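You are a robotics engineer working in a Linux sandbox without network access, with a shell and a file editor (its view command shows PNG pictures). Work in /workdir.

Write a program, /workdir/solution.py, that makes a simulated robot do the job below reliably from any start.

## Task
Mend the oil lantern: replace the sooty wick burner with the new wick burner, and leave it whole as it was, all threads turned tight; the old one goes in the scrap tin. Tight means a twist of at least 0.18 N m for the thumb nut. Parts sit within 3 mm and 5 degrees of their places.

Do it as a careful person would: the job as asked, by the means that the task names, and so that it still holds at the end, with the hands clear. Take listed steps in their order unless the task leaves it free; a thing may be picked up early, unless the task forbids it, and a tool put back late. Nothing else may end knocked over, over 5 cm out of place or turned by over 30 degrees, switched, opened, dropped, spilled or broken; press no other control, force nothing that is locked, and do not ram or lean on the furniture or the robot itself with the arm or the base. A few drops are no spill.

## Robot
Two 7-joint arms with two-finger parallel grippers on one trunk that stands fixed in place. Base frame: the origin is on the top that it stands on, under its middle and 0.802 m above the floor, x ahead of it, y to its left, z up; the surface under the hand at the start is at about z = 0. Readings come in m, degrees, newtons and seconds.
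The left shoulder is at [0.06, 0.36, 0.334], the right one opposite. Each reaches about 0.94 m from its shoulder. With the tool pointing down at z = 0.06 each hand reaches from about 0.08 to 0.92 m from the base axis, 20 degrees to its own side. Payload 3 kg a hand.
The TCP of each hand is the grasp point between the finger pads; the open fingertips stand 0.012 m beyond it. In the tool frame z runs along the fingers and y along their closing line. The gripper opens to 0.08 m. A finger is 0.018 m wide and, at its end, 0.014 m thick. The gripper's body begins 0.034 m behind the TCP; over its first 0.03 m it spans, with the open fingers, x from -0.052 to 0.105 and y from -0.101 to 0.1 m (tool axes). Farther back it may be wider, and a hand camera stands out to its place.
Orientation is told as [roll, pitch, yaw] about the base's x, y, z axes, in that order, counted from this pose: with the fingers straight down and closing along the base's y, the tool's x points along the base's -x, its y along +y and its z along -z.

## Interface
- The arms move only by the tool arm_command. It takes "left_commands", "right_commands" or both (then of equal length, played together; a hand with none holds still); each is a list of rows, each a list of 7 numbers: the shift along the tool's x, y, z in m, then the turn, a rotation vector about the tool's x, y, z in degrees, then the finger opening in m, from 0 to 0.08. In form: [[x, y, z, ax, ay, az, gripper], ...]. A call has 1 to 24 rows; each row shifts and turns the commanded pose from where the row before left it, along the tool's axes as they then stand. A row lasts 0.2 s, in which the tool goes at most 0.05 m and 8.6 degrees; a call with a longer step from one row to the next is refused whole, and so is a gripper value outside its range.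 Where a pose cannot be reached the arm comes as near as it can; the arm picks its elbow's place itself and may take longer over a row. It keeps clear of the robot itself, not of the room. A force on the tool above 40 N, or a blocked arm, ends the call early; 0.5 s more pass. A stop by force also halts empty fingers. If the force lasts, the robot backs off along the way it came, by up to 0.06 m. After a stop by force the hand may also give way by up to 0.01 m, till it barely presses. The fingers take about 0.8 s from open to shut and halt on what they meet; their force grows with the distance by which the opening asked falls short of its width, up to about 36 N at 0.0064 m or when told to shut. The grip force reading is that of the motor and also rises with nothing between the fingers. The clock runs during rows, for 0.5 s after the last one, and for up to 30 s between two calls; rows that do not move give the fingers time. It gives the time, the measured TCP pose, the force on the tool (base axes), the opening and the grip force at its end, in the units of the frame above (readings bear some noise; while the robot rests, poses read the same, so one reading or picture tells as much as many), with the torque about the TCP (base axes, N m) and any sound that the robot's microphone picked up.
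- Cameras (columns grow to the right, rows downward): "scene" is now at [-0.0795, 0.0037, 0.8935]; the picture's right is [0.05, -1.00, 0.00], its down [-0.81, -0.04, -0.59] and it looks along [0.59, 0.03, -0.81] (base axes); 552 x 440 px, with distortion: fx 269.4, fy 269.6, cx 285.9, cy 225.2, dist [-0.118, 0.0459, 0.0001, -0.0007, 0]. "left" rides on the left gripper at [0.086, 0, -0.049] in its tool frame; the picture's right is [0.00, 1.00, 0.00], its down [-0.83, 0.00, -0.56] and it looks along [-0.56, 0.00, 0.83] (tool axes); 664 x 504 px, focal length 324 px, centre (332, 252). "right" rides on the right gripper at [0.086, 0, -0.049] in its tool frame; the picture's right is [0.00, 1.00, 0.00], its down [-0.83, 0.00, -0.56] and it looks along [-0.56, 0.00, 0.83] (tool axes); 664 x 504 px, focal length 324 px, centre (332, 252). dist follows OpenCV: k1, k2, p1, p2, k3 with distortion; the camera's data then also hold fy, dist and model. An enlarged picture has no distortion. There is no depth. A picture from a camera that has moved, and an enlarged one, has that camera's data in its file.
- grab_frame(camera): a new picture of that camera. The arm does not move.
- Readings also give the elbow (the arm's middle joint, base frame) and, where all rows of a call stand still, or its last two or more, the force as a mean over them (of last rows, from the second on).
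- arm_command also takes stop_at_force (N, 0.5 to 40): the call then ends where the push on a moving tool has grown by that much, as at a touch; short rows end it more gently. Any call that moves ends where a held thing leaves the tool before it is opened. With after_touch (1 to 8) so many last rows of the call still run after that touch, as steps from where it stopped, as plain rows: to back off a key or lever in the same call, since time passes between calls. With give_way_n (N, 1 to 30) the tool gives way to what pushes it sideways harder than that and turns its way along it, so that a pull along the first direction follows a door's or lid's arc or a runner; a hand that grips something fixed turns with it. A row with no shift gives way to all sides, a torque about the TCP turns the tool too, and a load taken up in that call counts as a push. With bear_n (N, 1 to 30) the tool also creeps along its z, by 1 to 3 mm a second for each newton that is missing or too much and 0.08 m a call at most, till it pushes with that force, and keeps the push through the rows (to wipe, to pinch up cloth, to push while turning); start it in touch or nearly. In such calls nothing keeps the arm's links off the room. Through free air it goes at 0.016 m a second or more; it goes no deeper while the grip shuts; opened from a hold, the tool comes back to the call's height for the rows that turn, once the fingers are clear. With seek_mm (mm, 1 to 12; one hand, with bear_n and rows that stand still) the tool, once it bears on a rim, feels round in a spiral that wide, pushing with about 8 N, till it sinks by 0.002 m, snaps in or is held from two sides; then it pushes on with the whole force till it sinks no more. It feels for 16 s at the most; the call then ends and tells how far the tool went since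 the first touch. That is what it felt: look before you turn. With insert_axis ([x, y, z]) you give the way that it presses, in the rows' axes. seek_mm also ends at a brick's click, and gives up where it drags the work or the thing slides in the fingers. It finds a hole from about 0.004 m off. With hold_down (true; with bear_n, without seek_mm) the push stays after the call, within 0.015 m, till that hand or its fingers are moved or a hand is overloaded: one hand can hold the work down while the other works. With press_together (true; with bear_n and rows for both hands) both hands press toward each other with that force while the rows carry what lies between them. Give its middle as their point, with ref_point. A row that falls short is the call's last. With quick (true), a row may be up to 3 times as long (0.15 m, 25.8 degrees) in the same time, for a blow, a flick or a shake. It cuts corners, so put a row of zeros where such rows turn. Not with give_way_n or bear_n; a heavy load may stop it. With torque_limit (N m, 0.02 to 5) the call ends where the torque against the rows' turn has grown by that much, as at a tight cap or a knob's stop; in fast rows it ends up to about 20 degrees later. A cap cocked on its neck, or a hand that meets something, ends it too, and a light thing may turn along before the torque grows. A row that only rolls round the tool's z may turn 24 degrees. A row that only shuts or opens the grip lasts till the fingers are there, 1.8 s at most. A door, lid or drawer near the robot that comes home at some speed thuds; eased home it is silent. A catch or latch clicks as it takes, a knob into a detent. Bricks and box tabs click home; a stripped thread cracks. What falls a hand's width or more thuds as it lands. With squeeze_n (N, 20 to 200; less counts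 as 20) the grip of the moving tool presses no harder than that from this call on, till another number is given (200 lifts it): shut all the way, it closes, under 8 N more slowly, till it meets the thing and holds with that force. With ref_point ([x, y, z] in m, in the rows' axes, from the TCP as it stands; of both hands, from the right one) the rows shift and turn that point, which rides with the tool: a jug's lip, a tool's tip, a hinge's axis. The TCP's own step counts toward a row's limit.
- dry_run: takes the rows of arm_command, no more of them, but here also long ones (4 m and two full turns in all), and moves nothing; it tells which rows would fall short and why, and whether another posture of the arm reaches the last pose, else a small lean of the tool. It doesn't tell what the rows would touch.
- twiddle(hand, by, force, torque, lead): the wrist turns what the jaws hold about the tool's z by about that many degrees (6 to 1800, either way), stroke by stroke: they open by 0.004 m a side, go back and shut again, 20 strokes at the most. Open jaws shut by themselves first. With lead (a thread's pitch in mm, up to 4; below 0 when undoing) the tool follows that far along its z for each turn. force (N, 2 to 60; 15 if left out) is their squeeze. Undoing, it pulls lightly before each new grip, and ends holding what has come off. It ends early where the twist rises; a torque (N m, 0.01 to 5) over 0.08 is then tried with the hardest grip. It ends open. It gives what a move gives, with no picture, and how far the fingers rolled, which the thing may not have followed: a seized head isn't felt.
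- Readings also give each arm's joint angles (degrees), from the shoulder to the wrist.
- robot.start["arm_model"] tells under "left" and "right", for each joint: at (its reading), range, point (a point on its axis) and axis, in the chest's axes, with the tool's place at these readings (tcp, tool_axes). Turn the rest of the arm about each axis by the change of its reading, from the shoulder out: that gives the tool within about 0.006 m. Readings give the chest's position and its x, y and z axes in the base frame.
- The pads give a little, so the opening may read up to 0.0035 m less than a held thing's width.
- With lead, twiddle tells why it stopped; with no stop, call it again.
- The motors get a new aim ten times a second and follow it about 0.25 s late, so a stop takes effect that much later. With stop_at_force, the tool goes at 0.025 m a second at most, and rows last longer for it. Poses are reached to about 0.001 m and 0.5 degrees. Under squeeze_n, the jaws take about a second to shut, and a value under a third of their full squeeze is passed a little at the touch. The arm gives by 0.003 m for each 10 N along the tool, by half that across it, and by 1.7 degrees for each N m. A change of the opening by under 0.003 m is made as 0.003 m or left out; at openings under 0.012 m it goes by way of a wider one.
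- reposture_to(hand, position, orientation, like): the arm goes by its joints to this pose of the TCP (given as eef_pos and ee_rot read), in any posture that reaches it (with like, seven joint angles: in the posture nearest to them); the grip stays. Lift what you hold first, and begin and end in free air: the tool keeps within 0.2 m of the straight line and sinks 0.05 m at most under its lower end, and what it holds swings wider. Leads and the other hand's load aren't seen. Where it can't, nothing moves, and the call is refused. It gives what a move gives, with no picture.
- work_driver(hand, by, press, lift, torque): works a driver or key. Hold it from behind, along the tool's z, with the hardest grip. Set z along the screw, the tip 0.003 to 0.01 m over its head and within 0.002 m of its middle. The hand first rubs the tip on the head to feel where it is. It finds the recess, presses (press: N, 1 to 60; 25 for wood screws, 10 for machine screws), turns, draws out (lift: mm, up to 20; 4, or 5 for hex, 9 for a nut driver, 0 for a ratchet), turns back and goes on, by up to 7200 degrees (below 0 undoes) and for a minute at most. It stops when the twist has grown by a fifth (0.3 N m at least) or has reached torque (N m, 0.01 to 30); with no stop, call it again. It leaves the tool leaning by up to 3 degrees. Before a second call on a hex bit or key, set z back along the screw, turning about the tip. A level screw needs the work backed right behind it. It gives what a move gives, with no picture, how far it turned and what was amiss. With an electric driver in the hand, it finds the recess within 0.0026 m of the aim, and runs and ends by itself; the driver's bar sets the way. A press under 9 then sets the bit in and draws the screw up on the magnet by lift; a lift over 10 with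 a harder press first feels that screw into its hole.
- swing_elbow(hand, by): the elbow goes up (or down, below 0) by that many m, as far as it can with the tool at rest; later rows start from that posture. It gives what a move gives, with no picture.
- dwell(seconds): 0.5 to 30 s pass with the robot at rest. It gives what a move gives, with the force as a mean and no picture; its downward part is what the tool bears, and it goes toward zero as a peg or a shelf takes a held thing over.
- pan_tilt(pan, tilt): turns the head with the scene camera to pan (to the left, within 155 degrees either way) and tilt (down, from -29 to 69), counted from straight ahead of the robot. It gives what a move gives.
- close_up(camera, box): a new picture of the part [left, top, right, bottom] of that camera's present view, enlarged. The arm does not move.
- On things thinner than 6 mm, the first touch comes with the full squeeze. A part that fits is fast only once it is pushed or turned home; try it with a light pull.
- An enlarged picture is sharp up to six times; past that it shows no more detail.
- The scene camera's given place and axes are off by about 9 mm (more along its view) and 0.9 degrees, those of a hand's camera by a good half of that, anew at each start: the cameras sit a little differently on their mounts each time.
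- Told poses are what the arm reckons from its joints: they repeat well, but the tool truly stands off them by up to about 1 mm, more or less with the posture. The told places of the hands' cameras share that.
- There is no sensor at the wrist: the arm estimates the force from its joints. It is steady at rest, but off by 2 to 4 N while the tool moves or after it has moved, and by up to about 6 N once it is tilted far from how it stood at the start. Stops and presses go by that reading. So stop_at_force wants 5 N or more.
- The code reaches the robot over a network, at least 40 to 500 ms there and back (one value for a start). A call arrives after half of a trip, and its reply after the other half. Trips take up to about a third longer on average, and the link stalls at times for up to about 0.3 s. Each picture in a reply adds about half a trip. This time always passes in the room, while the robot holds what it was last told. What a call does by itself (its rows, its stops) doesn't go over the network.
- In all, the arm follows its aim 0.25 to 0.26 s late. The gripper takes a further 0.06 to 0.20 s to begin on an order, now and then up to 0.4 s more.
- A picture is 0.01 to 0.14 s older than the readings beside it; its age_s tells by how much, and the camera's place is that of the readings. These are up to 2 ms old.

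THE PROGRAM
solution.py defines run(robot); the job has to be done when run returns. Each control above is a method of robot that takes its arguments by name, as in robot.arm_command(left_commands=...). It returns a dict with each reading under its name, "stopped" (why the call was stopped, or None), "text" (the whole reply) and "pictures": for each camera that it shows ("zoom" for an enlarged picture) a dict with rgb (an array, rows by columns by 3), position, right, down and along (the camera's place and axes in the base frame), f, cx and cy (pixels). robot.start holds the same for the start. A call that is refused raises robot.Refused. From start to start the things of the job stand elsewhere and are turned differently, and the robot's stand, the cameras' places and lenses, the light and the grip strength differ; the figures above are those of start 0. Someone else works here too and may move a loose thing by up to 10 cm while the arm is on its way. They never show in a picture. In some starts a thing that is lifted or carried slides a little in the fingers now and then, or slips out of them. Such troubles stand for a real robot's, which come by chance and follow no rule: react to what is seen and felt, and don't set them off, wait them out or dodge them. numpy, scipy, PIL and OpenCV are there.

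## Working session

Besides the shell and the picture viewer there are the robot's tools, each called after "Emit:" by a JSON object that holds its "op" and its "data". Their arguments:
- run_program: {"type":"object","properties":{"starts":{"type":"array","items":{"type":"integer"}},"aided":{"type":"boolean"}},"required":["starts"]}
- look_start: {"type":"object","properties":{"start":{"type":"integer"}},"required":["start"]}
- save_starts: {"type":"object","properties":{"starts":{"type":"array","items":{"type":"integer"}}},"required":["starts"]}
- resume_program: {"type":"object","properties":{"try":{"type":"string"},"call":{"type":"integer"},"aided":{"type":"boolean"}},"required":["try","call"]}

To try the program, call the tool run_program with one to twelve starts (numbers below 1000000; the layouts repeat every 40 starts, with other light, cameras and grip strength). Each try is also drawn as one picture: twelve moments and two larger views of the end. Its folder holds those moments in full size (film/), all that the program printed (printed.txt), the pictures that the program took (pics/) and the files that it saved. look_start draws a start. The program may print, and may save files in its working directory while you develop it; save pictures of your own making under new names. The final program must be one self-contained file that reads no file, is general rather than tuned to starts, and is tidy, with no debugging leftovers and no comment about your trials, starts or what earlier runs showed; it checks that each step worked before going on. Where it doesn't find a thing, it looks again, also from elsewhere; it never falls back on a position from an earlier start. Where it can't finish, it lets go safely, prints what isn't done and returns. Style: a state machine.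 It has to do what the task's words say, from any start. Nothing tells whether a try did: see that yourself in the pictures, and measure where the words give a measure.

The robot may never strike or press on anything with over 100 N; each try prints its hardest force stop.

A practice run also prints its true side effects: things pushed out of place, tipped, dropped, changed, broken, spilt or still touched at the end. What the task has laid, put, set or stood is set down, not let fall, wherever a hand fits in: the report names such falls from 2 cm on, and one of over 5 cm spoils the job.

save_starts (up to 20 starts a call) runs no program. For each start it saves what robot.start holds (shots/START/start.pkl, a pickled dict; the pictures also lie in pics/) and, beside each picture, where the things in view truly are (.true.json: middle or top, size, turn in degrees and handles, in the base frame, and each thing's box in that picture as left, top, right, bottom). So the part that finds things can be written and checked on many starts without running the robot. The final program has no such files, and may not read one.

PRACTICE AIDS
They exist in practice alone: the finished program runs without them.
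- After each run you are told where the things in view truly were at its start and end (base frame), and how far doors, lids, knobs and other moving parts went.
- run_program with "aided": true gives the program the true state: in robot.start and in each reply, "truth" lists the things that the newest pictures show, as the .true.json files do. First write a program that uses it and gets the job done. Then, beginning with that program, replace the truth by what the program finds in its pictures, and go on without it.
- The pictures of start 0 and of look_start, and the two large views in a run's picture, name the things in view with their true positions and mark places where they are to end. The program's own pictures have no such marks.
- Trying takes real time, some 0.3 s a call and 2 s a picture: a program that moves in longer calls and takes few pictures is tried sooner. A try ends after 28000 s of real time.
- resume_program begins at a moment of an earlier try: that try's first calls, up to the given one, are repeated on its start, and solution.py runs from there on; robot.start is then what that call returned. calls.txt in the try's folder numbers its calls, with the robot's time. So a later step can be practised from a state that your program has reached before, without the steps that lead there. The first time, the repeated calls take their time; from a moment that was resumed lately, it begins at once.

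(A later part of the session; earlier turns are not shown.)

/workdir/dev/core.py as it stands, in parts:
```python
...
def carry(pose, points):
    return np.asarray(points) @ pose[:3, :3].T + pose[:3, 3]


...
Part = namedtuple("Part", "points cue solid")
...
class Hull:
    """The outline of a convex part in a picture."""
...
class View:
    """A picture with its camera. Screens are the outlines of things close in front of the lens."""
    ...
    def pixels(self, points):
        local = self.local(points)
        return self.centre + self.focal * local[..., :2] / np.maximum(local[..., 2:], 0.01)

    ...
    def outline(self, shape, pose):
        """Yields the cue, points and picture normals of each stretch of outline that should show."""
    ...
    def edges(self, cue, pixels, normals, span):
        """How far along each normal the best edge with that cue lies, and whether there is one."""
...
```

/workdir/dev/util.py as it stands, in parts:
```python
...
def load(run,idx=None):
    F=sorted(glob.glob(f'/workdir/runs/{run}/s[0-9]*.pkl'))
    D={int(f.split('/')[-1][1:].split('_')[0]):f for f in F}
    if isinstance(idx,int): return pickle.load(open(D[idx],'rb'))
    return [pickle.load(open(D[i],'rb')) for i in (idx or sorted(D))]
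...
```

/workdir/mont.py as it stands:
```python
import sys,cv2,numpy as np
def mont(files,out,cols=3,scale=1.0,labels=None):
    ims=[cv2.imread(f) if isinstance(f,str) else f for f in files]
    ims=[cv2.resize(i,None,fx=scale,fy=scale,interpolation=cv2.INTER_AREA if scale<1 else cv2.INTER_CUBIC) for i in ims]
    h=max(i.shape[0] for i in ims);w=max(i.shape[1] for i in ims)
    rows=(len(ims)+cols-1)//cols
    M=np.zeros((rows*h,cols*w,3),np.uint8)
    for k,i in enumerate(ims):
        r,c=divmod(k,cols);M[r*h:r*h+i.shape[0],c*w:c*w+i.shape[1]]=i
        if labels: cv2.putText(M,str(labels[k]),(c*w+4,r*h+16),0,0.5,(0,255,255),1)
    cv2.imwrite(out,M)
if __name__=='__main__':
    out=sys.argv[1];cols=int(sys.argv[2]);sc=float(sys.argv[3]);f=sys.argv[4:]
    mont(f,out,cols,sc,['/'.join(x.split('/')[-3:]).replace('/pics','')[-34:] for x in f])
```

```bash
cd /workdir && L=runs/021_start1/log.txt; sed -n '254,263p;517,662p' $L | grep -v " T L\| T n\| T [a-z]" | cut -c1-230; sed -n '560,662p' $L | grep " T " | cut -c1-200 | sed -n '1,12p'
```

```text
== PARK first thumb nut t=233 call 184
#185 238s r 20r (632.5,-437.1,229.5) y-7.7 p0.0 r0.0 e[ 0.  -0.4 -0.4] [ 0.2 -0.1  0. ] F[-0.1  0.6  0.9] Tz-0.04 w23.9/0  
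#186 241s r 13r (632.5,-436.8,55.0) y-7.7 p0.1 r0.0 e[ 0.1 -0.2  0.1] [ 0.2 -0.2  0. ] F[ 1.8 -0.7  1.4] Tz-0.07 w23.9/0  
    [62] see_held.locate [187] (632.6,-435.9,39.8) y-7.4 p-0.8 r-0.0 q0.44 0.1s
      grasp (0.1,0.9,-15.5) y0.0 p-0.7 r-0.0
#188 244s r 9r (632.5,-438.0,33.5) y-7.7 p0.7 r0.0 e[ 0.1  0.1 -0.1] [ 0.2  0.2 -0. ] F[ 0.5 -0.7  1.4] Tz0.02 w23.9/0 {'stop_at_force': 8} 
#189 246s r 12r (632.5,-438.0,22.5) y-7.7 p0.7 r0.0 e[0.2 0.2 1.2] [ 0.2  0.1 -0. ] F[-1.  -1.7  4.2] Tz-0.06 w23.9/0 {'stop_at_force': 5} 
#190 247s r 2r (632.5,-438.0,22.5) y-7.7 p0.7 r0.0 e[0.2 0.2 0.2] [ 0.3  0.1 -0. ] F[ 0.9 -1.3  3. ] Tz0.16 w35.7/36  stops so far: 1, the hardest at 40 N | stopped in row 2 (right hand): the force on the tool passed its limit at 
#191 249s r 7r (632.7,-437.8,52.7) y-7.4 p0.8 r0.0 e[-0.3  0.3  0.1] [-0.1  0.   0. ] F[-0.4  0.9 -0.5] Tz-0.09 w35.9/36  stops so far: 1, the hardest at 40 N
== PARK second thumb nut t=456 call 359
#360 462s r 23r (562.3,-456.5,229.7) y-10.9 p0.0 r-0.0 e[ 0.2 -0.3 -0.1] [ 0.2 -0.1  0.2] F[-0.7  1.1  0.5] Tz-0.21 w24.3/0  stops so far: 1, the hardest at 40 N
#361 465s r 13r (562.4,-455.8,55.2) y-10.9 p0.0 r0.2 e[-0.2 -0.1  0.3] [ 0.2 -0.1  0. ] F[-0.6  0.6  1.1] Tz-0.08 w24.3/0  stops so far: 1, the hardest at 40 N
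    [146] see_held.locate [362] (562.2,-454.7,39.6) y-10.7 p-0.2 r-0.0 q0.56 0.1s
      grasp (-0.1,1.0,-15.8) y0.0 p-0.1 r-0.2
#363 468s r 9r (562.3,-457.5,33.8) y-10.9 p0.1 r0.2 e[-0.1  0.9 -0.3] [ 0.2 -0.2 -0. ] F[ 0.  -0.3  0.8] Tz0.07 w24.3/0 {'stop_at_force': 8} stops so far: 1, the hardest at 40 N
#364 470s r 12r (562.3,-457.5,22.8) y-10.9 p0.1 r0.2 e[-0.5  0.5  1.4] [ 0.2 -0.2 -0. ] F[-0.1 -0.4  2.5] Tz0.06 w24.3/0 {'stop_at_force': 5} stops so far: 1, the hardest at 40 N | stopped in row 11 (right hand): the force on the 
#365 471s r 2r (561.8,-457.0,24.2) y-10.7 p-0.1 r0.2 e[ 0.   0.  -0.1] [0. 0. 0.] F[-0.5 -0.4  2.3] Tz0.06 w36.3/36  stops so far: 1, the hardest at 40 N
#366 474s r 8r (561.8,-457.0,54.2) y-10.7 p-0.1 r0.2 e[ 0.5 -0.4  0.2] [0. 0. 0.] F[-0.2  0.8 -0.6] Tz-0.23 w36.3/36  stops so far: 1, the hardest at 40 N
== NEXT_TASK hood t=474 call 366
== TAKE_OFF hood t=474 call 366
#367 475s r 2r (561.8,-457.0,54.2) y-10.7 p-0.1 r0.2 e[ 0.6 -0.4  0.1] [0.  0.5 0. ] F[-0.3  1.  -0.6] Tz-0.17 w52.2/52  stops so far: 1, the hardest at 40 N
#368 477s r 9r (561.8,-457.0,226.5) y-10.7 p-0.1 r0.2 e[ 1.  -0.2 -0.4] [-0.4  0.2  0. ] F[ 0.3 -0.5 -0.6] Tz-0.16 w52.2/52  stops so far: 1, the hardest at 40 N
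#369 480s r 12r (695.0,-168.5,226.5) y-27.3 p-0.0 r0.0 e[ 2.5 -0.7 -0.3] [-0.4  0.1 -0.1] F[-0.5 -1.4 -0.2] Tz-0.23 w52.2/52  stops so far: 1, the hardest at 40 N
#370 481s r 2r (695.0,-168.6,226.5) y-27.3 p0.0 r0.0 e[-0.2 -0.5 -0.1] [ 0.1  0.1 -0. ] F[0.1 0.9 0.5] Tz-0.26 w52.2/52  stops so far: 1, the hardest at 40 N
    [147] see_lantern.fit [371] (694.9,-168.1,10.0) y63.4 p0.0 r0.0 q0.72 0.1s
#372 485s r 14r (694.9,-168.1,178.0) y-26.5 p0.0 r0.0 e[-0.5 -0.6  0.1] [ 0.3  0.1 -0.1] F[-0.6 -0.7  2.6] Tz-0.12 w52.2/52 {'stop_at_force': 8} stops so far: 1, the hardest at 40 N
#373 486s r 2r (694.9,-168.1,178.0) y-26.5 p0.0 r0.0 e[-0.5 -0.7  0.2] [ 0.3  0.1 -0.1] F[-0.6 -1.2  2.5] Tz-0.13 w37.4/0 {'squeeze_n': 200} stops so far: 1, the hardest at 40 N
#374 489s r 14r (694.9,-168.1,198.0) y-26.5 p0.0 r0.0 e[-0.5 -0.6 -0.1] [ 0.3  0.1 -0.1] F[-1.1 -0.6 -1.3] Tz-0.25 w37.4/0 {'stop_at_force': 12} stops so far: 1, the hardest at 40 N
#375 491s r 7r (694.9,-168.1,218.7) y-26.5 p0.0 r0.0 e[-0.3 -0.8  0.6] [ 0.3  0.1 -0.1] F[ 0.   0.3 -2.1] Tz-0.28 w37.4/0  stops so far: 1, the hardest at 40 N
== PARK hood t=491 call 375
#376 495s r 15r (563.5,-326.4,218.7) y3.8 p0.0 r0.0 e[ 0.4 -1.4 -0.4] [-0.1  0.2  0.1] F[ 0.6  1.  -1. ] Tz-0.19 w37.4/0  stops so far: 1, the hardest at 40 N
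#377 498s r 12r (563.4,-327.4,67.7) y3.8 p0.1 r-0.1 e[-0.1 -0.3 -0.2] [-0.1  0.1  0.2] F[ 0.8 -0.7  0.6] Tz-0.06 w37.4/0  stops so far: 1, the hardest at 40 N
    [148] see_held.locate [378] (563.5,-326.7,38.3) y93.3 p-0.1 r4.0 q0.63 0.1s
      grasp (-0.0,1.0,-29.3) y89.6 p0.0 r3.9
#379 501s r 9r (561.5,-327.6,47.2) y3.8 p-3.9 r-0.0 e[-0.  -0.3 -0.2] [-0.   0.2  0. ] F[-0.3 -0.2  0. ] Tz-0.14 w37.4/0 {'stop_at_force': 8} stops so far: 1, the hardest at 40 N
#380 503s r 12r (561.6,-327.6,36.2) y3.8 p-3.9 r-0.0 e[ 0.  -1.1  2.2] [-0.   0.2 -0.1] F[-0.3 -0.4  1.4] Tz0.04 w37.4/0 {'stop_at_force': 5} stops so far: 1, the hardest at 40 N | stopped in row 10 (right hand): the force on the 
#381 504s r 2r (561.6,-328.7,38.4) y3.8 p-3.7 r-0.1 e[ 0.   0.  -0.1] [0. 0. 0.] F[-0.7 -0.6  1.7] Tz0.04 w52.4/52  stops so far: 1, the hardest at 40 N
#382 507s r 9r (561.6,-328.7,79.9) y3.8 p-3.7 r-0.1 e[-0.2  0.4 -0.1] [0. 0. 0.] F[-0.6 -0.2 -1.9] Tz-0.32 w52.4/52  stops so far: 1, the hardest at 40 N
== NEXT_TASK chimney t=507 call 382
== TAKE_OFF chimney t=507 call 382
#383 508s r 2r (561.6,-328.7,79.9) y3.8 p-3.7 r-0.1 e[-0.2  0.5 -0.1] [0. 0. 0.] F[-0.6  0.  -2.2] Tz-0.32 w80.0/80  stops so far: 1, the hardest at 40 N
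#384 510s r 8r (561.6,-328.7,203.0) y3.8 p-3.7 r-0.1 e[-0.6 -0.3 -0.1] [0. 0. 0.] F[ 0.8 -0.6 -0.9] Tz-0.16 w80.0/80  stops so far: 1, the hardest at 40 N
#385 513s r 10r (694.9,-168.0,203.0) y28.4 p0.0 r0.0 e[-1.   0.4  0.3] [ 0.1 -0.   0.2] F[-0.6 -1.1  2.4] Tz-0.16 w80.0/80  stops so far: 1, the hardest at 40 N
    [149] see_lantern.fit [386] (695.1,-168.7,10.0) y63.5 p0.0 r0.0 q0.76 0.0s
#387 517s r 17r (695.0,-168.7,141.0) y28.5 p0.0 r0.0 e[-0.8  0.4  0.9] [-0.1 -0.   0.2] F[-1.1 -0.1  2.3] Tz0.06 w80.0/80 {'stop_at_force': 8} stops so far: 1, the hardest at 40 N
#388 519s r 2r (695.0,-168.7,141.0) y28.5 p0.0 r0.0 e[-0.5  0.6  1. ] [ 0.4  0.1 -0. ] F[-0.9 -1.9  2. ] Tz0.08 w55.5/0 {'squeeze_n': 20} stops so far: 1, the hardest at 40 N
#389 522s r 14r (695.0,-168.7,161.0) y28.5 p0.0 r0.0 e[-0.9  0.4  0.3] [ 0.4 -0.   0.2] F[-1.4 -1.5 -0.8] Tz-0.29 w55.5/0 {'stop_at_force': 12} stops so far: 1, the hardest at 40 N
#390 526s r 17r (695.0,-168.7,283.0) y28.5 p0.0 r0.0 e[-0.8 -0.2  1.1] [ 0.4 -0.   0.2] F[-0.8 -0.2  0. ] Tz-0.2 w55.5/0  stops so far: 1, the hardest at 40 N
== PARK chimney t=526 call 390
#391 530s r 14r (666.5,12.6,283.0) y31.6 p0.0 r0.0 e[-1.9 -0.4  1.2] [ 0.2 -0.1  0.2] F[-1.  -0.4  1. ] Tz-0.13 w55.5/0  stops so far: 1, the hardest at 40 N
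#392 533s r 12r (665.8,13.2,132.0) y31.6 p0.1 r0.0 e[-1.6  0.6  1.8] [ 0.2 -0.2  0.2] F[0.2 0.3 0.2] Tz0.08 w55.5/0  stops so far: 1, the hardest at 40 N
#393 534s r 2r (665.9,13.2,132.0) y31.6 p0.1 r-0.0 e[ 0.  -0.1 -0.7] [ 0.2  0.1 -0.2] F[-0.5 -0.5 -0.8] Tz-0.02 w55.5/0  stops so far: 1, the hardest at 40 N
    [150] see_held.locate [394] (674.1,16.3,36.7) y31.8 p-1.6 r-0.1 q0.29 0.1s
!!!! PARK: cannot make out the chimney in the fingers
== NEXT_TASK chimney t=534 call 394
== PARK chimney t=534 call 394
#395 537s r 12r (665.8,13.2,283.0) y31.6 p0.1 r-0.0 e[ 0.4  0.4 -0.1] [ 0.1  0.1 -0.1] F[-0.5 -1.2 -0.3] Tz-0.24 w55.5/0  stops so far: 1, the hardest at 40 N
#396 538s r 2r (666.4,12.6,283.0) y31.6 p0.0 r-0.0 e[ 0.7 -0.3  0. ] [ 0.1  0.2 -0.1] F[-0.2 -1.   0.7] Tz-0.18 w55.5/0  stops so far: 1, the hardest at 40 N
#397 541s r 12r (665.8,13.2,132.0) y31.6 p0.1 r-0.0 e[ 0.3  0.  -0.5] [ 0.2  0.1 -0.2] F[-0.5  0.2  0.6] Tz-0.07 w55.5/0  stops so far: 1, the hardest at 40 N
    [151] see_held.locate [398] (673.8,16.6,36.3) y31.8 p-1.5 r-0.1 q0.29 0.2s
!!!! PARK: cannot make out the chimney in the fingers
== NEXT_TASK chimney t=541 call 398
== PARK chimney t=541 call 398
#399 544s r 12r (665.8,13.1,283.0) y31.6 p0.1 r-0.0 e[0.  0.2 0. ] [ 0.2  0.1 -0.1] F[ 0.6  0.3 -2.1] Tz-0.35 w55.5/0  stops so far: 1, the hardest at 40 N
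#400 545s r 2r (666.5,12.6,283.0) y31.6 p0.0 r-0.0 e[ 0.2  0.4 -0.5] [ 0.1  0.2 -0.1] F[ 0.3  0.8 -1.4] Tz-0.24 w55.5/0  stops so far: 1, the hardest at 40 N
#401 548s r 12r (665.9,13.2,132.0) y31.6 p0.1 r-0.0 e[ 0.   0.4 -0.8] [ 0.2  0.1 -0.1] F[-0.3  0.3  1.1] Tz0.16 w55.5/0  stops so far: 1, the hardest at 40 N
    [152] see_held.locate [402] (665.7,13.3,38.7) y31.8 p3.5 r0.1 q0.30 0.1s
      grasp (-0.4,0.1,-93.0) y0.0 p3.4 r0.3
#403 551s r 9r (661.9,10.3,110.9) y31.6 p-3.4 r-0.3 e[ 0.2 -0.5 -0.2] [ 0.1  0.3 -0.1] F[ 1.2 -1.1  0.5] Tz-0.05 w55.5/0 {'stop_at_force': 8} stops so far: 1, the hardest at 40 N
#404 554s r 12r (662.0,10.2,99.9) y31.6 p-3.4 r-0.3 e[1.  0.2 3.3] [ 0.2  0.3 -0.1] F[-0.3 -0.5  1.6] Tz0.01 w55.5/0 {'stop_at_force': 5} stops so far: 1, the hardest at 40 N | stopped in row 12 (right hand): the force on the tool
#405 555s r 2r (663.0,10.4,103.2) y31.8 p-3.1 r-0.4 e[ 0.   0.  -0.1] [0. 0. 0.] F[-0.4 -0.9  1. ] Tz0.02 w80.0/80  stops so far: 1, the hardest at 40 N
#406 557s r 8r (663.0,10.4,142.2) y31.8 p-3.1 r-0.4 e[-0.3  0.2  0.1] [0. 0. 0.] F[0.7 0.  0.1] Tz-0.28 w80.0/80  stops so far: 1, the hardest at 40 N
== NEXT_TASK sooty burner t=557 call 406
== TAKE_OFF sooty burner t=557 call 406
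#407 560s r 2r (663.0,10.4,142.2) y31.8 p-3.1 r-0.4 e[-0.3  0.3  0. ] [0. 0. 0.] F[0.9 0.3 0. ] Tz-0.28 w46.9/48  stops so far: 1, the hardest at 40 N
#408 561s r 6r (663.0,10.4,203.0) y31.8 p-3.1 r-0.4 e[ 0.2 -0.6 -0.5] [-0.1  0.   0. ] F[ 0.1 -0.5 -0.5] Tz-0.31 w46.9/48  stops so far: 1, the hardest at 40 N
#409 564s r 9r (695.1,-168.7,203.0) y28.5 p-0.0 r-0.0 e[-0.1  0.5  0.3] [-0.1  0.   0.2] F[0.1 0.7 0.1] Tz-0.16 w46.9/48  stops so far: 1, the hardest at 40 N
    [153] see_lantern.fit [410] (695.0,-168.8,10.0) y63.4 p0.0 r0.0 q0.84 0.0s
#411 568s r 17r (695.1,-168.8,138.2) y28.4 p-0.0 r-0.0 e[-0.2 -0.2 -0.5] [0.1 0.  0.2] F[ 1.  -0.2  2.2] Tz-0.23 w46.9/48 {'stop_at_force': 8} stops so far: 1, the hardest at 40 N
#412 572s r 17r (695.0,-168.8,73.5) y28.4 p-0.0 r-0.0 e[-0.2 -0.2 -0.5] [-0.   0.   0.2] F[-0.4 -1.6  1.4] Tz0.03 w46.9/48 {'stop_at_force': 8} stops so far: 1, the hardest at 40 N
#413 573s r 2r (695.0,-168.8,73.5) y28.4 p-0.0 r-0.0 e[-0.1 -0.4 -0.4] [-0.   0.   0.2] F[ 0.1 -1.7  1.8] Tz0.06 w30.8/0 {'squeeze_n': 200} stops so far: 1, the hardest at 40 N
#414 577s r 15r (695.0,-168.8,93.5) y28.4 p-0.0 r-0.0 e[-0.7  0.  -0.2] [ 0.1 -0.1  0.2] F[-0.4 -1.1 -0.9] Tz-0.22 w30.8/0 {'stop_at_force': 12} stops so far: 1, the hardest at 40 N
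#415 581s r 17r (695.0,-168.8,214.1) y28.4 p-0.0 r-0.0 e[ 0.2 -0.6 -0.1] [-0.   0.   0.2] F[ 0.7  0.4 -1.4] Tz-0.35 w30.8/0  stops so far: 1, the hardest at 40 N
== SCRAP sooty burner t=581 call 415
#416 586s r 21r (659.8,166.4,214.1) y-0.7 p-1.5 r1.3 e[-0.1 -0.1 -0.1] [ 0. -0. -0.] F[ 1.8 -0.4  1.3] Tz-0.12 w30.8/0  stops so far: 1, the hardest at 40 N
    [154] see_held.locate [417] (660.6,167.7,190.2) y-0.7 p0.4 r1.0 q0.55 0.1s
      grasp (0.2,0.9,-23.9) y0.0 p1.9 r-0.3
    [155] scrap.search [417] (658.2,164.4,10.0) y89.4 p0.0 r0.0 q0.72 0.2s
#418 587s r 2r (658.2,164.4,215.0) y-0.6 p-1.0 r0.9 e[ 0.3 -0.  -0.3] [-0.1  0.1  0. ] F[ 0.5 -0.1  1.4] Tz-0.13 w30.8/0  stops so far: 1, the hardest at 40 N
#419 590s r 12r (658.2,164.4,72.9) y-0.6 p-1.0 r0.9 e[-0.4 -0.1 -0.4] [-0.1  0.1  0. ] F[-1.2  0.5  0.4] Tz-0.13 w30.4/0  stops so far: 1, the hardest at 40 N
#420 592s r 9r (658.2,164.4,49.9) y-0.6 p-1.0 r0.9 e[ 0.1 -0.3  0.1] [-0.1  0.1  0. ] F[-1.3 -0.5  1. ] Tz-0.08 w30.4/0 {'stop_at_force': 8} stops so far: 1, the hardest at 40 N
#421 596s r 14r (658.2,164.4,34.9) y-0.6 p-1.0 r0.9 e[0.7 0.3 2.7] [-0.1  0.1  0. ] F[-0.8  0.3  5.1] Tz-0.05 w30.4/0 {'stop_at_force': 5} stops so far: 1, the hardest at 40 N
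#422 598s r 6r (658.1,164.4,34.9) y-0.6 p-1.0 r0.9 e[0.4 0.2 2.7] [-0.1 -0.1  0.1] F[-0.3  0.7  9.1] Tz-0.01 w30.4/0 {'stop_at_force': 5} stops so far: 1, the hardest at 40 N
#423 599s r 6r (658.1,164.4,34.9) y-0.6 p-1.0 r0.9 e[ 1.1 -0.   2.8] [ 0.2 -0.1  0.1] F[0.3 0.1 3.8] Tz-0.07 w30.4/0 {'stop_at_force': 5} stops so far: 1, the hardest at 40 N | stopped in row 5 (right hand): the force on the tool 
#424 600s r 2r (659.2,164.4,37.7) y-0.4 p-1.1 r1.0 e[-0.3 -0.9 -1.3] [0. 0. 0.] F[0.4 0.1 2.3] Tz-0.18 w48.5/48  stops so far: 1, the hardest at 40 N
#425 603s r 10r (659.2,164.4,90.2) y-0.4 p-1.1 r1.0 e[ 0.5 -0.6 -0.1] [0.  0.  0.1] F[ 1.3 -0.2 -1.2] Tz-0.26 w48.5/48  stops so far: 1, the hardest at 40 N
== NEXT_TASK new burner t=603 call 425
== PICK_UP new burner t=603 call 425
#426 605s r 7r (659.2,164.4,203.0) y-0.4 p-1.1 r1.0 e[-0.   0.1 -0.6] [0.  0.  0.1] F[ 0.6 -0.7  0.1] Tz-0.22 w48.5/48  stops so far: 1, the hardest at 40 N
#427 606s r 2r (659.2,164.4,203.0) y-0.4 p-1.1 r1.0 e[ 0.1 -0.  -0.8] [0. 0. 0.] F[ 0.3 -0.8  0.4] Tz-0.22 w48.5/48  stops so far: 1, the hardest at 40 N
#428 607s r 2r (659.2,164.4,203.0) y-0.4 p-1.1 r1.0 e[-0.  -0.  -0.7] [0. 0. 0.] F[ 0.4 -1.   0. ] Tz-0.22 w48.5/48  stops so far: 1, the hardest at 40 N
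#429 612s r 20r (713.2,-440.3,203.0) y-7.0 p-0.0 r0.0 e[ 1.3 -0.3  0.9] [ 0.2  0.1 -0. ] F[1.1 0.2 0.3] Tz-0.21 w48.5/48  stops so far: 1, the hardest at 40 N
    [156] find.search [430] (713.2,-439.6,10.0) y0.0 p0.0 r0.0 q0.75 0.0s
#431 613s r 2r (713.3,-439.6,203.0) y-6.9 p-0.0 r0.0 e[1.  0.1 0.9] [ 0.2  0.1 -0. ] F[ 0.4 -1.1  0. ] Tz-0.32 w48.5/48  stops so far: 1, the hardest at 40 N
#432 615s r 7r (713.3,-439.7,91.0) y-6.9 p-0.0 r0.0 e[ 0.7 -0.4  0.8] [ 0.2  0.1 -0. ] F[-0.2  0.6  0.9] Tz-0.14 w48.5/48  stops so far: 1, the hardest at 40 N
    [157] pick_up.fit [433] (713.0,-439.7,10.0) y0.0 p0.0 r0.0 q0.68 0.0s
#434 618s r 16r (713.0,-439.6,33.5) y-6.9 p-0.0 r0.0 e[ 0.2 -0.2  1.1] [ 0.2  0.1 -0. ] F[-0.6 -0.6  2.1] Tz-0.27 w48.5/48 {'stop_at_force': 8} stops so far: 1, the hardest at 40 N
#435 620s r 2r (713.0,-439.6,33.5) y-6.9 p-0.0 r0.0 e[ 0.2 -0.4  1.2] [ 0.2  0.1 -0.1] F[-0.6 -0.8  1.9] Tz-0.26 w31.0/0 {'squeeze_n': 200} stops so far: 1, the hardest at 40 N
#436 623s r 14r (713.0,-439.6,53.5) y-6.9 p-0.0 r0.0 e[ 0.8 -0.2  0.8] [ 0.2  0.1 -0.1] F[-0.2 -1.2 -1.1] Tz-0.25 w31.0/0 {'stop_at_force': 12} stops so far: 1, the hardest at 40 N
#437 628s r 21r (712.9,-439.7,215.7) y-6.9 p-0.0 r0.0 e[ 0.7 -0.   1.3] [ 0.2  0.1 -0.1] F[ 0.1  0.3 -0.9] Tz-0.24 w31.0/0  stops so far: 1, the hardest at 40 N
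== FIT new burner t=628 call 437
#438 632s r 18r (695.0,-168.8,215.7) y28.4 p-0.0 r0.0 e[ 0.8  0.2 -0. ] [ 0.2  0.3 -0.2] F[ 0.2 -0.9  0.6] Tz-0.2 w31.0/0  stops so far: 1, the hardest at 40 N
    [158] see_held.locate [439] (696.4,-167.4,190.0) y28.6 p0.9 r-0.1 q0.58 0.1s
      grasp (0.9,1.0,-25.9) y-0.0 p0.7 r0.1
    [159] see_lantern.fit [439] (695.0,-168.8,10.0) y63.4 p0.0 r0.0 q0.90 0.0s
#440 636s r 16r (694.7,-169.5,156.8) y28.4 p-0.3 r-0.0 e[ 0.7 -0.   0.4] [ 0.2  0.6 -0.2] F[0.4 0.  1.1] Tz-0.02 w31.0/0 {'stop_at_force': 8} stops so far: 1, the hardest at 40 N
#441 640s r 16r (694.3,-170.2,97.9) y28.4 p-0.7 r-0.1 e[ 0.6 -0.2  0.5] [ 0.2  0.2 -0. ] F[0.3 0.5 1.2] Tz-0.17 w31.0/0 {'stop_at_force': 8} stops so far: 1, the hardest at 40 N
    [160] see_held.locate [442] (696.0,-168.9,72.9) y28.6 p-1.6 r-0.0 q0.45 0.1s
      grasp (1.0,1.1,-25.6) y-0.0 p-1.1 r0.1
    [161] see_lantern.fit [442] (695.0,-168.8,10.0) y63.5 p0.0 r0.0 q0.79 0.0s
#443 642s r 8r (695.0,-169.9,88.6) y28.5 p1.1 r-0.1 e[ 0.5 -0.2  0.1] [ 0.1 -0.2 -0.1] F[0.1 0.7 0.1] Tz-0.08 w31.0/0  stops so far: 1, the hardest at 40 N
#444 646s r 15r (695.0,-169.9,72.6) y28.5 p1.1 r-0.1 e[ 0.3 -0.1  2.4] [ 0.1 -0.2 -0.1] F[1.1 1.6 2.1] Tz-0.25 w31.0/0 {'stop_at_force': 5} stops so far: 1, the hardest at 40 N | stopped in row 13 (right hand): the force on the to
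#445 647s r 2r (695.3,-170.0,75.0) y28.6 p0.9 r-0.2 e[ 0.1 -0.1  0. ] [0.  0.4 0.3] F[0.9 1.2 1.2] Tz-0.25 w47.9/48  stops so far: 1, the hardest at 40 N
#446 649s r 10r (695.3,-170.0,127.5) y28.6 p0.9 r-0.2 e[0.5 0.1 0.3] [0.  0.4 0.3] F[-0.1 -0.4  0.2] Tz-0.1 w47.9/48  stops so far: 1, the hardest at 40 N
== NEXT_TASK chimney t=649 call 446
== PICK_UP chimney t=649 call 446
#447 651s r 6r (695.3,-170.0,203.0) y28.6 p0.9 r-0.2 e[1.1 0.1 0.1] [0.  0.4 0.3] F[-0.4 -0.4 -0.7] Tz-0.03 w47.9/48  stops so far: 1, the hardest at 40 N
#448 652s r 2r (695.3,-170.0,203.0) y28.6 p0.9 r-0.2 e[ 1.   0.1 -0.2] [0.  0.4 0.3] F[-0.3 -0.3 -0.7] Tz-0.04 w47.9/48  stops so far: 1, the hardest at 40 N
#449 653s r 2r (695.3,-170.0,203.0) y28.6 p0.9 r-0.2 e[ 1.   0.1 -0.2] [0.  0.4 0.3] F[-0.4 -0.5 -1. ] Tz-0.04 w80.0/80  stops so far: 1, the hardest at 40 N
#450 656s r 9r (666.5,12.7,203.0) y31.6 p-0.0 r0.0 e[ 1.1 -0.5  0. ] [-0.4  0.6  0.1] F[-0.9 -1.1 -0.3] Tz-0.05 w80.0/80  stops so far: 1, the hardest at 40 N
    [162] find.search [451] (667.1,13.4,10.0) y0.0 p0.0 r0.0 q0.39 0.1s
    [163] find.search [451] (667.1,13.4,10.0) y0.0 p0.0 r0.0 q0.39 0.2s
#452 659s r 12r (470.0,30.0,420.0) y0.0 p-0.0 r-0.0 e[2.3 0.8 1. ] [-0.2  0.3 -0.1] F[ 0.3 -0.7  0. ] Tz-0.28 w80.0/80  stops so far: 1, the hardest at 40 N
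#453 660s r 2r (470.0,30.0,420.0) y0.0 p0.0 r0.0 e[0.2 0.2 0.1] [-0.1  0.3 -0.1] F[0.8 0.5 0.6] Tz-0.22 w80.0/80  stops so far: 1, the hardest at 40 N
#455 662s r 9r (470.0,-150.0,420.0) y0.0 p0.0 r0.0 e[ 1.   0.1 -0. ] [-0.   0.2 -0. ] F[1.3 0.6 1. ] Tz-0.24 w80.0/80  stops so far: 1, the hardest at 40 N
#457 665s r 9r (470.0,-330.0,420.0) y0.0 p0.0 r0.0 e[ 1.1 -0.6 -0.1] [-0.   0.3 -0. ] F[-0.2  1.1  0.9] Tz0.0 w80.0/80  stops so far: 1, the hardest at 40 N
    [164] find.search [454, 456, 458] (668.1,12.7,10.0) y0.0 p0.0 r0.0 q0.31 0.6s
!!!! PICK_UP: cannot find the chimney
#394 T L(695,-170,10 y63) new(713,-441,10 y78) ch(667,12,39 y67 t1) hd(563,-328,10 y94) n(632,-438,10 y137) n(561,-457,10 y-125) old(695,-169,50 y64) tin(657,164,10 y89)
#398 T L(695,-170,10 y63) new(713,-441,10 y78) ch(667,13,39 y67) hd(563,-328,10 y94) n(632,-438,10 y137) n(561,-457,10 y-125) old(695,-169,50 y64) tin(657,164,10 y89)
#402 T L(695,-170,10 y63) new(713,-441,10 y78) ch(666,14,39 y67) hd(563,-328,10 y94) n(632,-438,10 y137) n(561,-457,10 y-125) old(695,-169,50 y64) tin(657,164,10 y89)
#410 T L(695,-170,10 y63) new(713,-441,10 y78) ch(667,12,10 y67) hd(563,-328,10 y94) n(632,-438,10 y137) n(561,-457,10 y-125) old(695,-169,50 y64) tin(657,164,10 y89)
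#417 T L(695,-170,10 y63) new(713,-441,10 y78) ch(667,12,10 y67) hd(563,-328,10 y94) n(632,-438,10 y137) n(561,-457,10 y-125) old(660,166,190 y36 t2) tin(657,164,10 y89)
#430 T L(695,-170,10 y63) new(713,-441,10 y78) ch(667,12,10 y67) hd(563,-328,10 y94) n(632,-438,10 y137) n(561,-457,10 y-125) old(659,164,14 y47)
#433 T L(695,-170,10 y63) new(713,-441,10 y78) ch(667,12,10 y67) hd(563,-328,10 y94) n(632,-438,10 y137) n(561,-457,10 y-125) old(659,164,14 y47)
#439 T L(695,-170,10 y63) new(696,-169,191 y113) ch(667,12,10 y67) hd(563,-328,10 y94) n(632,-438,10 y137) n(561,-457,10 y-125) old(659,164,14 y47) tin(657,164,10 y89)
#442 T L(695,-170,10 y63) new(695,-170,73 y113 t1) ch(667,12,10 y67) hd(563,-328,10 y94) n(632,-438,10 y137) n(561,-457,10 y-125) old(659,164,14 y47) tin(657,164,10 y89)
#451 T L(695,-170,10 y63) new(695,-170,50 y113) ch(667,12,10 y67) hd(563,-328,10 y94) n(632,-438,10 y137) n(561,-457,10 y-125) old(659,164,14 y47) tin(657,164,10 y89)
#454 T L(695,-170,10 y63) new(695,-170,50 y113) ch(667,12,10 y67) hd(563,-328,10 y94) n(632,-438,10 y137) n(561,-457,10 y-125) old(659,164,14 y47)
#456 T L(695,-170,10 y63) new(695,-170,50 y113) ch(667,12,10 y67) hd(563,-328,10 y94) n(632,-438,10 y137) n(561,-457,10 y-125) old(659,164,14 y47)
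```

```bash
cd /workdir/dev && cat > ov.py <<'E'
# overlay recorded fits: python3 ov.py run cols scale rec[,rec..]   (rec or rec:viewindex, or pN for a bare picture)
import sys,json,glob,pickle,cv2,numpy as np
from core import *
sys.path.insert(0,'/workdir')
from mont import mont
np.set_printoptions(precision=4,suppress=True,linewidth=200)
def rundir(r): return sorted(glob.glob(f'/workdir/runs/{r}*'))[0]
def picture(run,n):
    f=[x for x in glob.glob(f'{run}/pics/{n:03d}_*.png') if 'left' not in x and 'scene' not in x][0]
    p=json.load(open(f[:-3]+'json'));p['rgb']=cv2.imread(f)[:,:,::-1];return p
def mkview(run,d):
    v=View(picture(run,d['n']),inv(d['told'])@d['camera'],d['grey']);v.screens=[Hull(c) for c in d['screens']];return v
def recs(run): return pickle.load(open(run+'/recs.pkl','rb'))
def draw(v,shape,pose,scale=2,label=''):
    im=cv2.resize((np.clip(v.rgb*185,0,255)).astype(np.uint8)[:,:,::-1],None,fx=scale,fy=scale,interpolation=cv2.INTER_CUBIC)
    for cue,X,N in v.outline(shape,pose):
        f=v.pixels(carry(pose,X));o,s=v.edges(cue,f,N,2)
        for p,oo,ss in zip(f,o,s):
            cv2.circle(im,tuple(np.round(((p+.5)*scale-.5)*8).astype(int)),12,(0,0,255) if not ss else (255,0,255) if abs(oo)>1.2 else (255,255,0),-1,cv2.LINE_AA,3)
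    cv2.putText(im,label,(8,36),0,1.1,(0,255,255),2)
    return im
if __name__=='__main__':
    ims=[]
    for spec in sys.argv[3:]:
        r,items=spec.split('/');run=rundir(r);R=recs(run)
        for it in items.split(','):
            if it[0]=='p':
                im=cv2.resize(picture(run,int(it[1:]))['rgb'][:,:,::-1].copy(),None,fx=2,fy=2);cv2.putText(im,f'{r} {it}',(8,36),0,1.1,(0,255,255),2);ims.append(im);continue
            i,k=(it.split(':')+['0'])[:2];rec=R[int(i)];d=rec['views'][int(k)]
            ims.append(draw(mkview(run,d),[Part(*p) for p in rec['shape']],rec['pose'],label=f"{r} [{i}] {rec['who']} #{d['n']} q{rec['q']:.2f}"))
    mont(ims,'/workdir/v/m1.png',int(sys.argv[1]),float(sys.argv[2]))
E
grep -n "^    \[" ../runs/021_start1/log.txt | sed -n '/see_held/p' | cut -c1-120
```

```text
258:    [62] see_held.locate [187] (632.6,-435.9,39.8) y-7.4 p-0.8 r-0.0 q0.44 0.1s
521:    [146] see_held.locate [362] (562.2,-454.7,39.6) y-10.7 p-0.2 r-0.0 q0.56 0.1s
543:    [148] see_held.locate [378] (563.5,-326.7,38.3) y93.3 p-0.1 r4.0 q0.63 0.1s
565:    [150] see_held.locate [394] (674.1,16.3,36.7) y31.8 p-1.6 r-0.1 q0.29 0.1s
573:    [151] see_held.locate [398] (673.8,16.6,36.3) y31.8 p-1.5 r-0.1 q0.29 0.2s
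581:    [152] see_held.locate [402] (665.7,13.3,38.7) y31.8 p3.5 r0.1 q0.30 0.1s
602:    [154] see_held.locate [417] (660.6,167.7,190.2) y-0.7 p0.4 r1.0 q0.55 0.1s
632:    [158] see_held.locate [439] (696.4,-167.4,190.0) y28.6 p0.9 r-0.1 q0.58 0.1s
638:    [160] see_held.locate [442] (696.0,-168.9,72.9) y28.6 p-1.6 r-0.0 q0.45 0.1s
```

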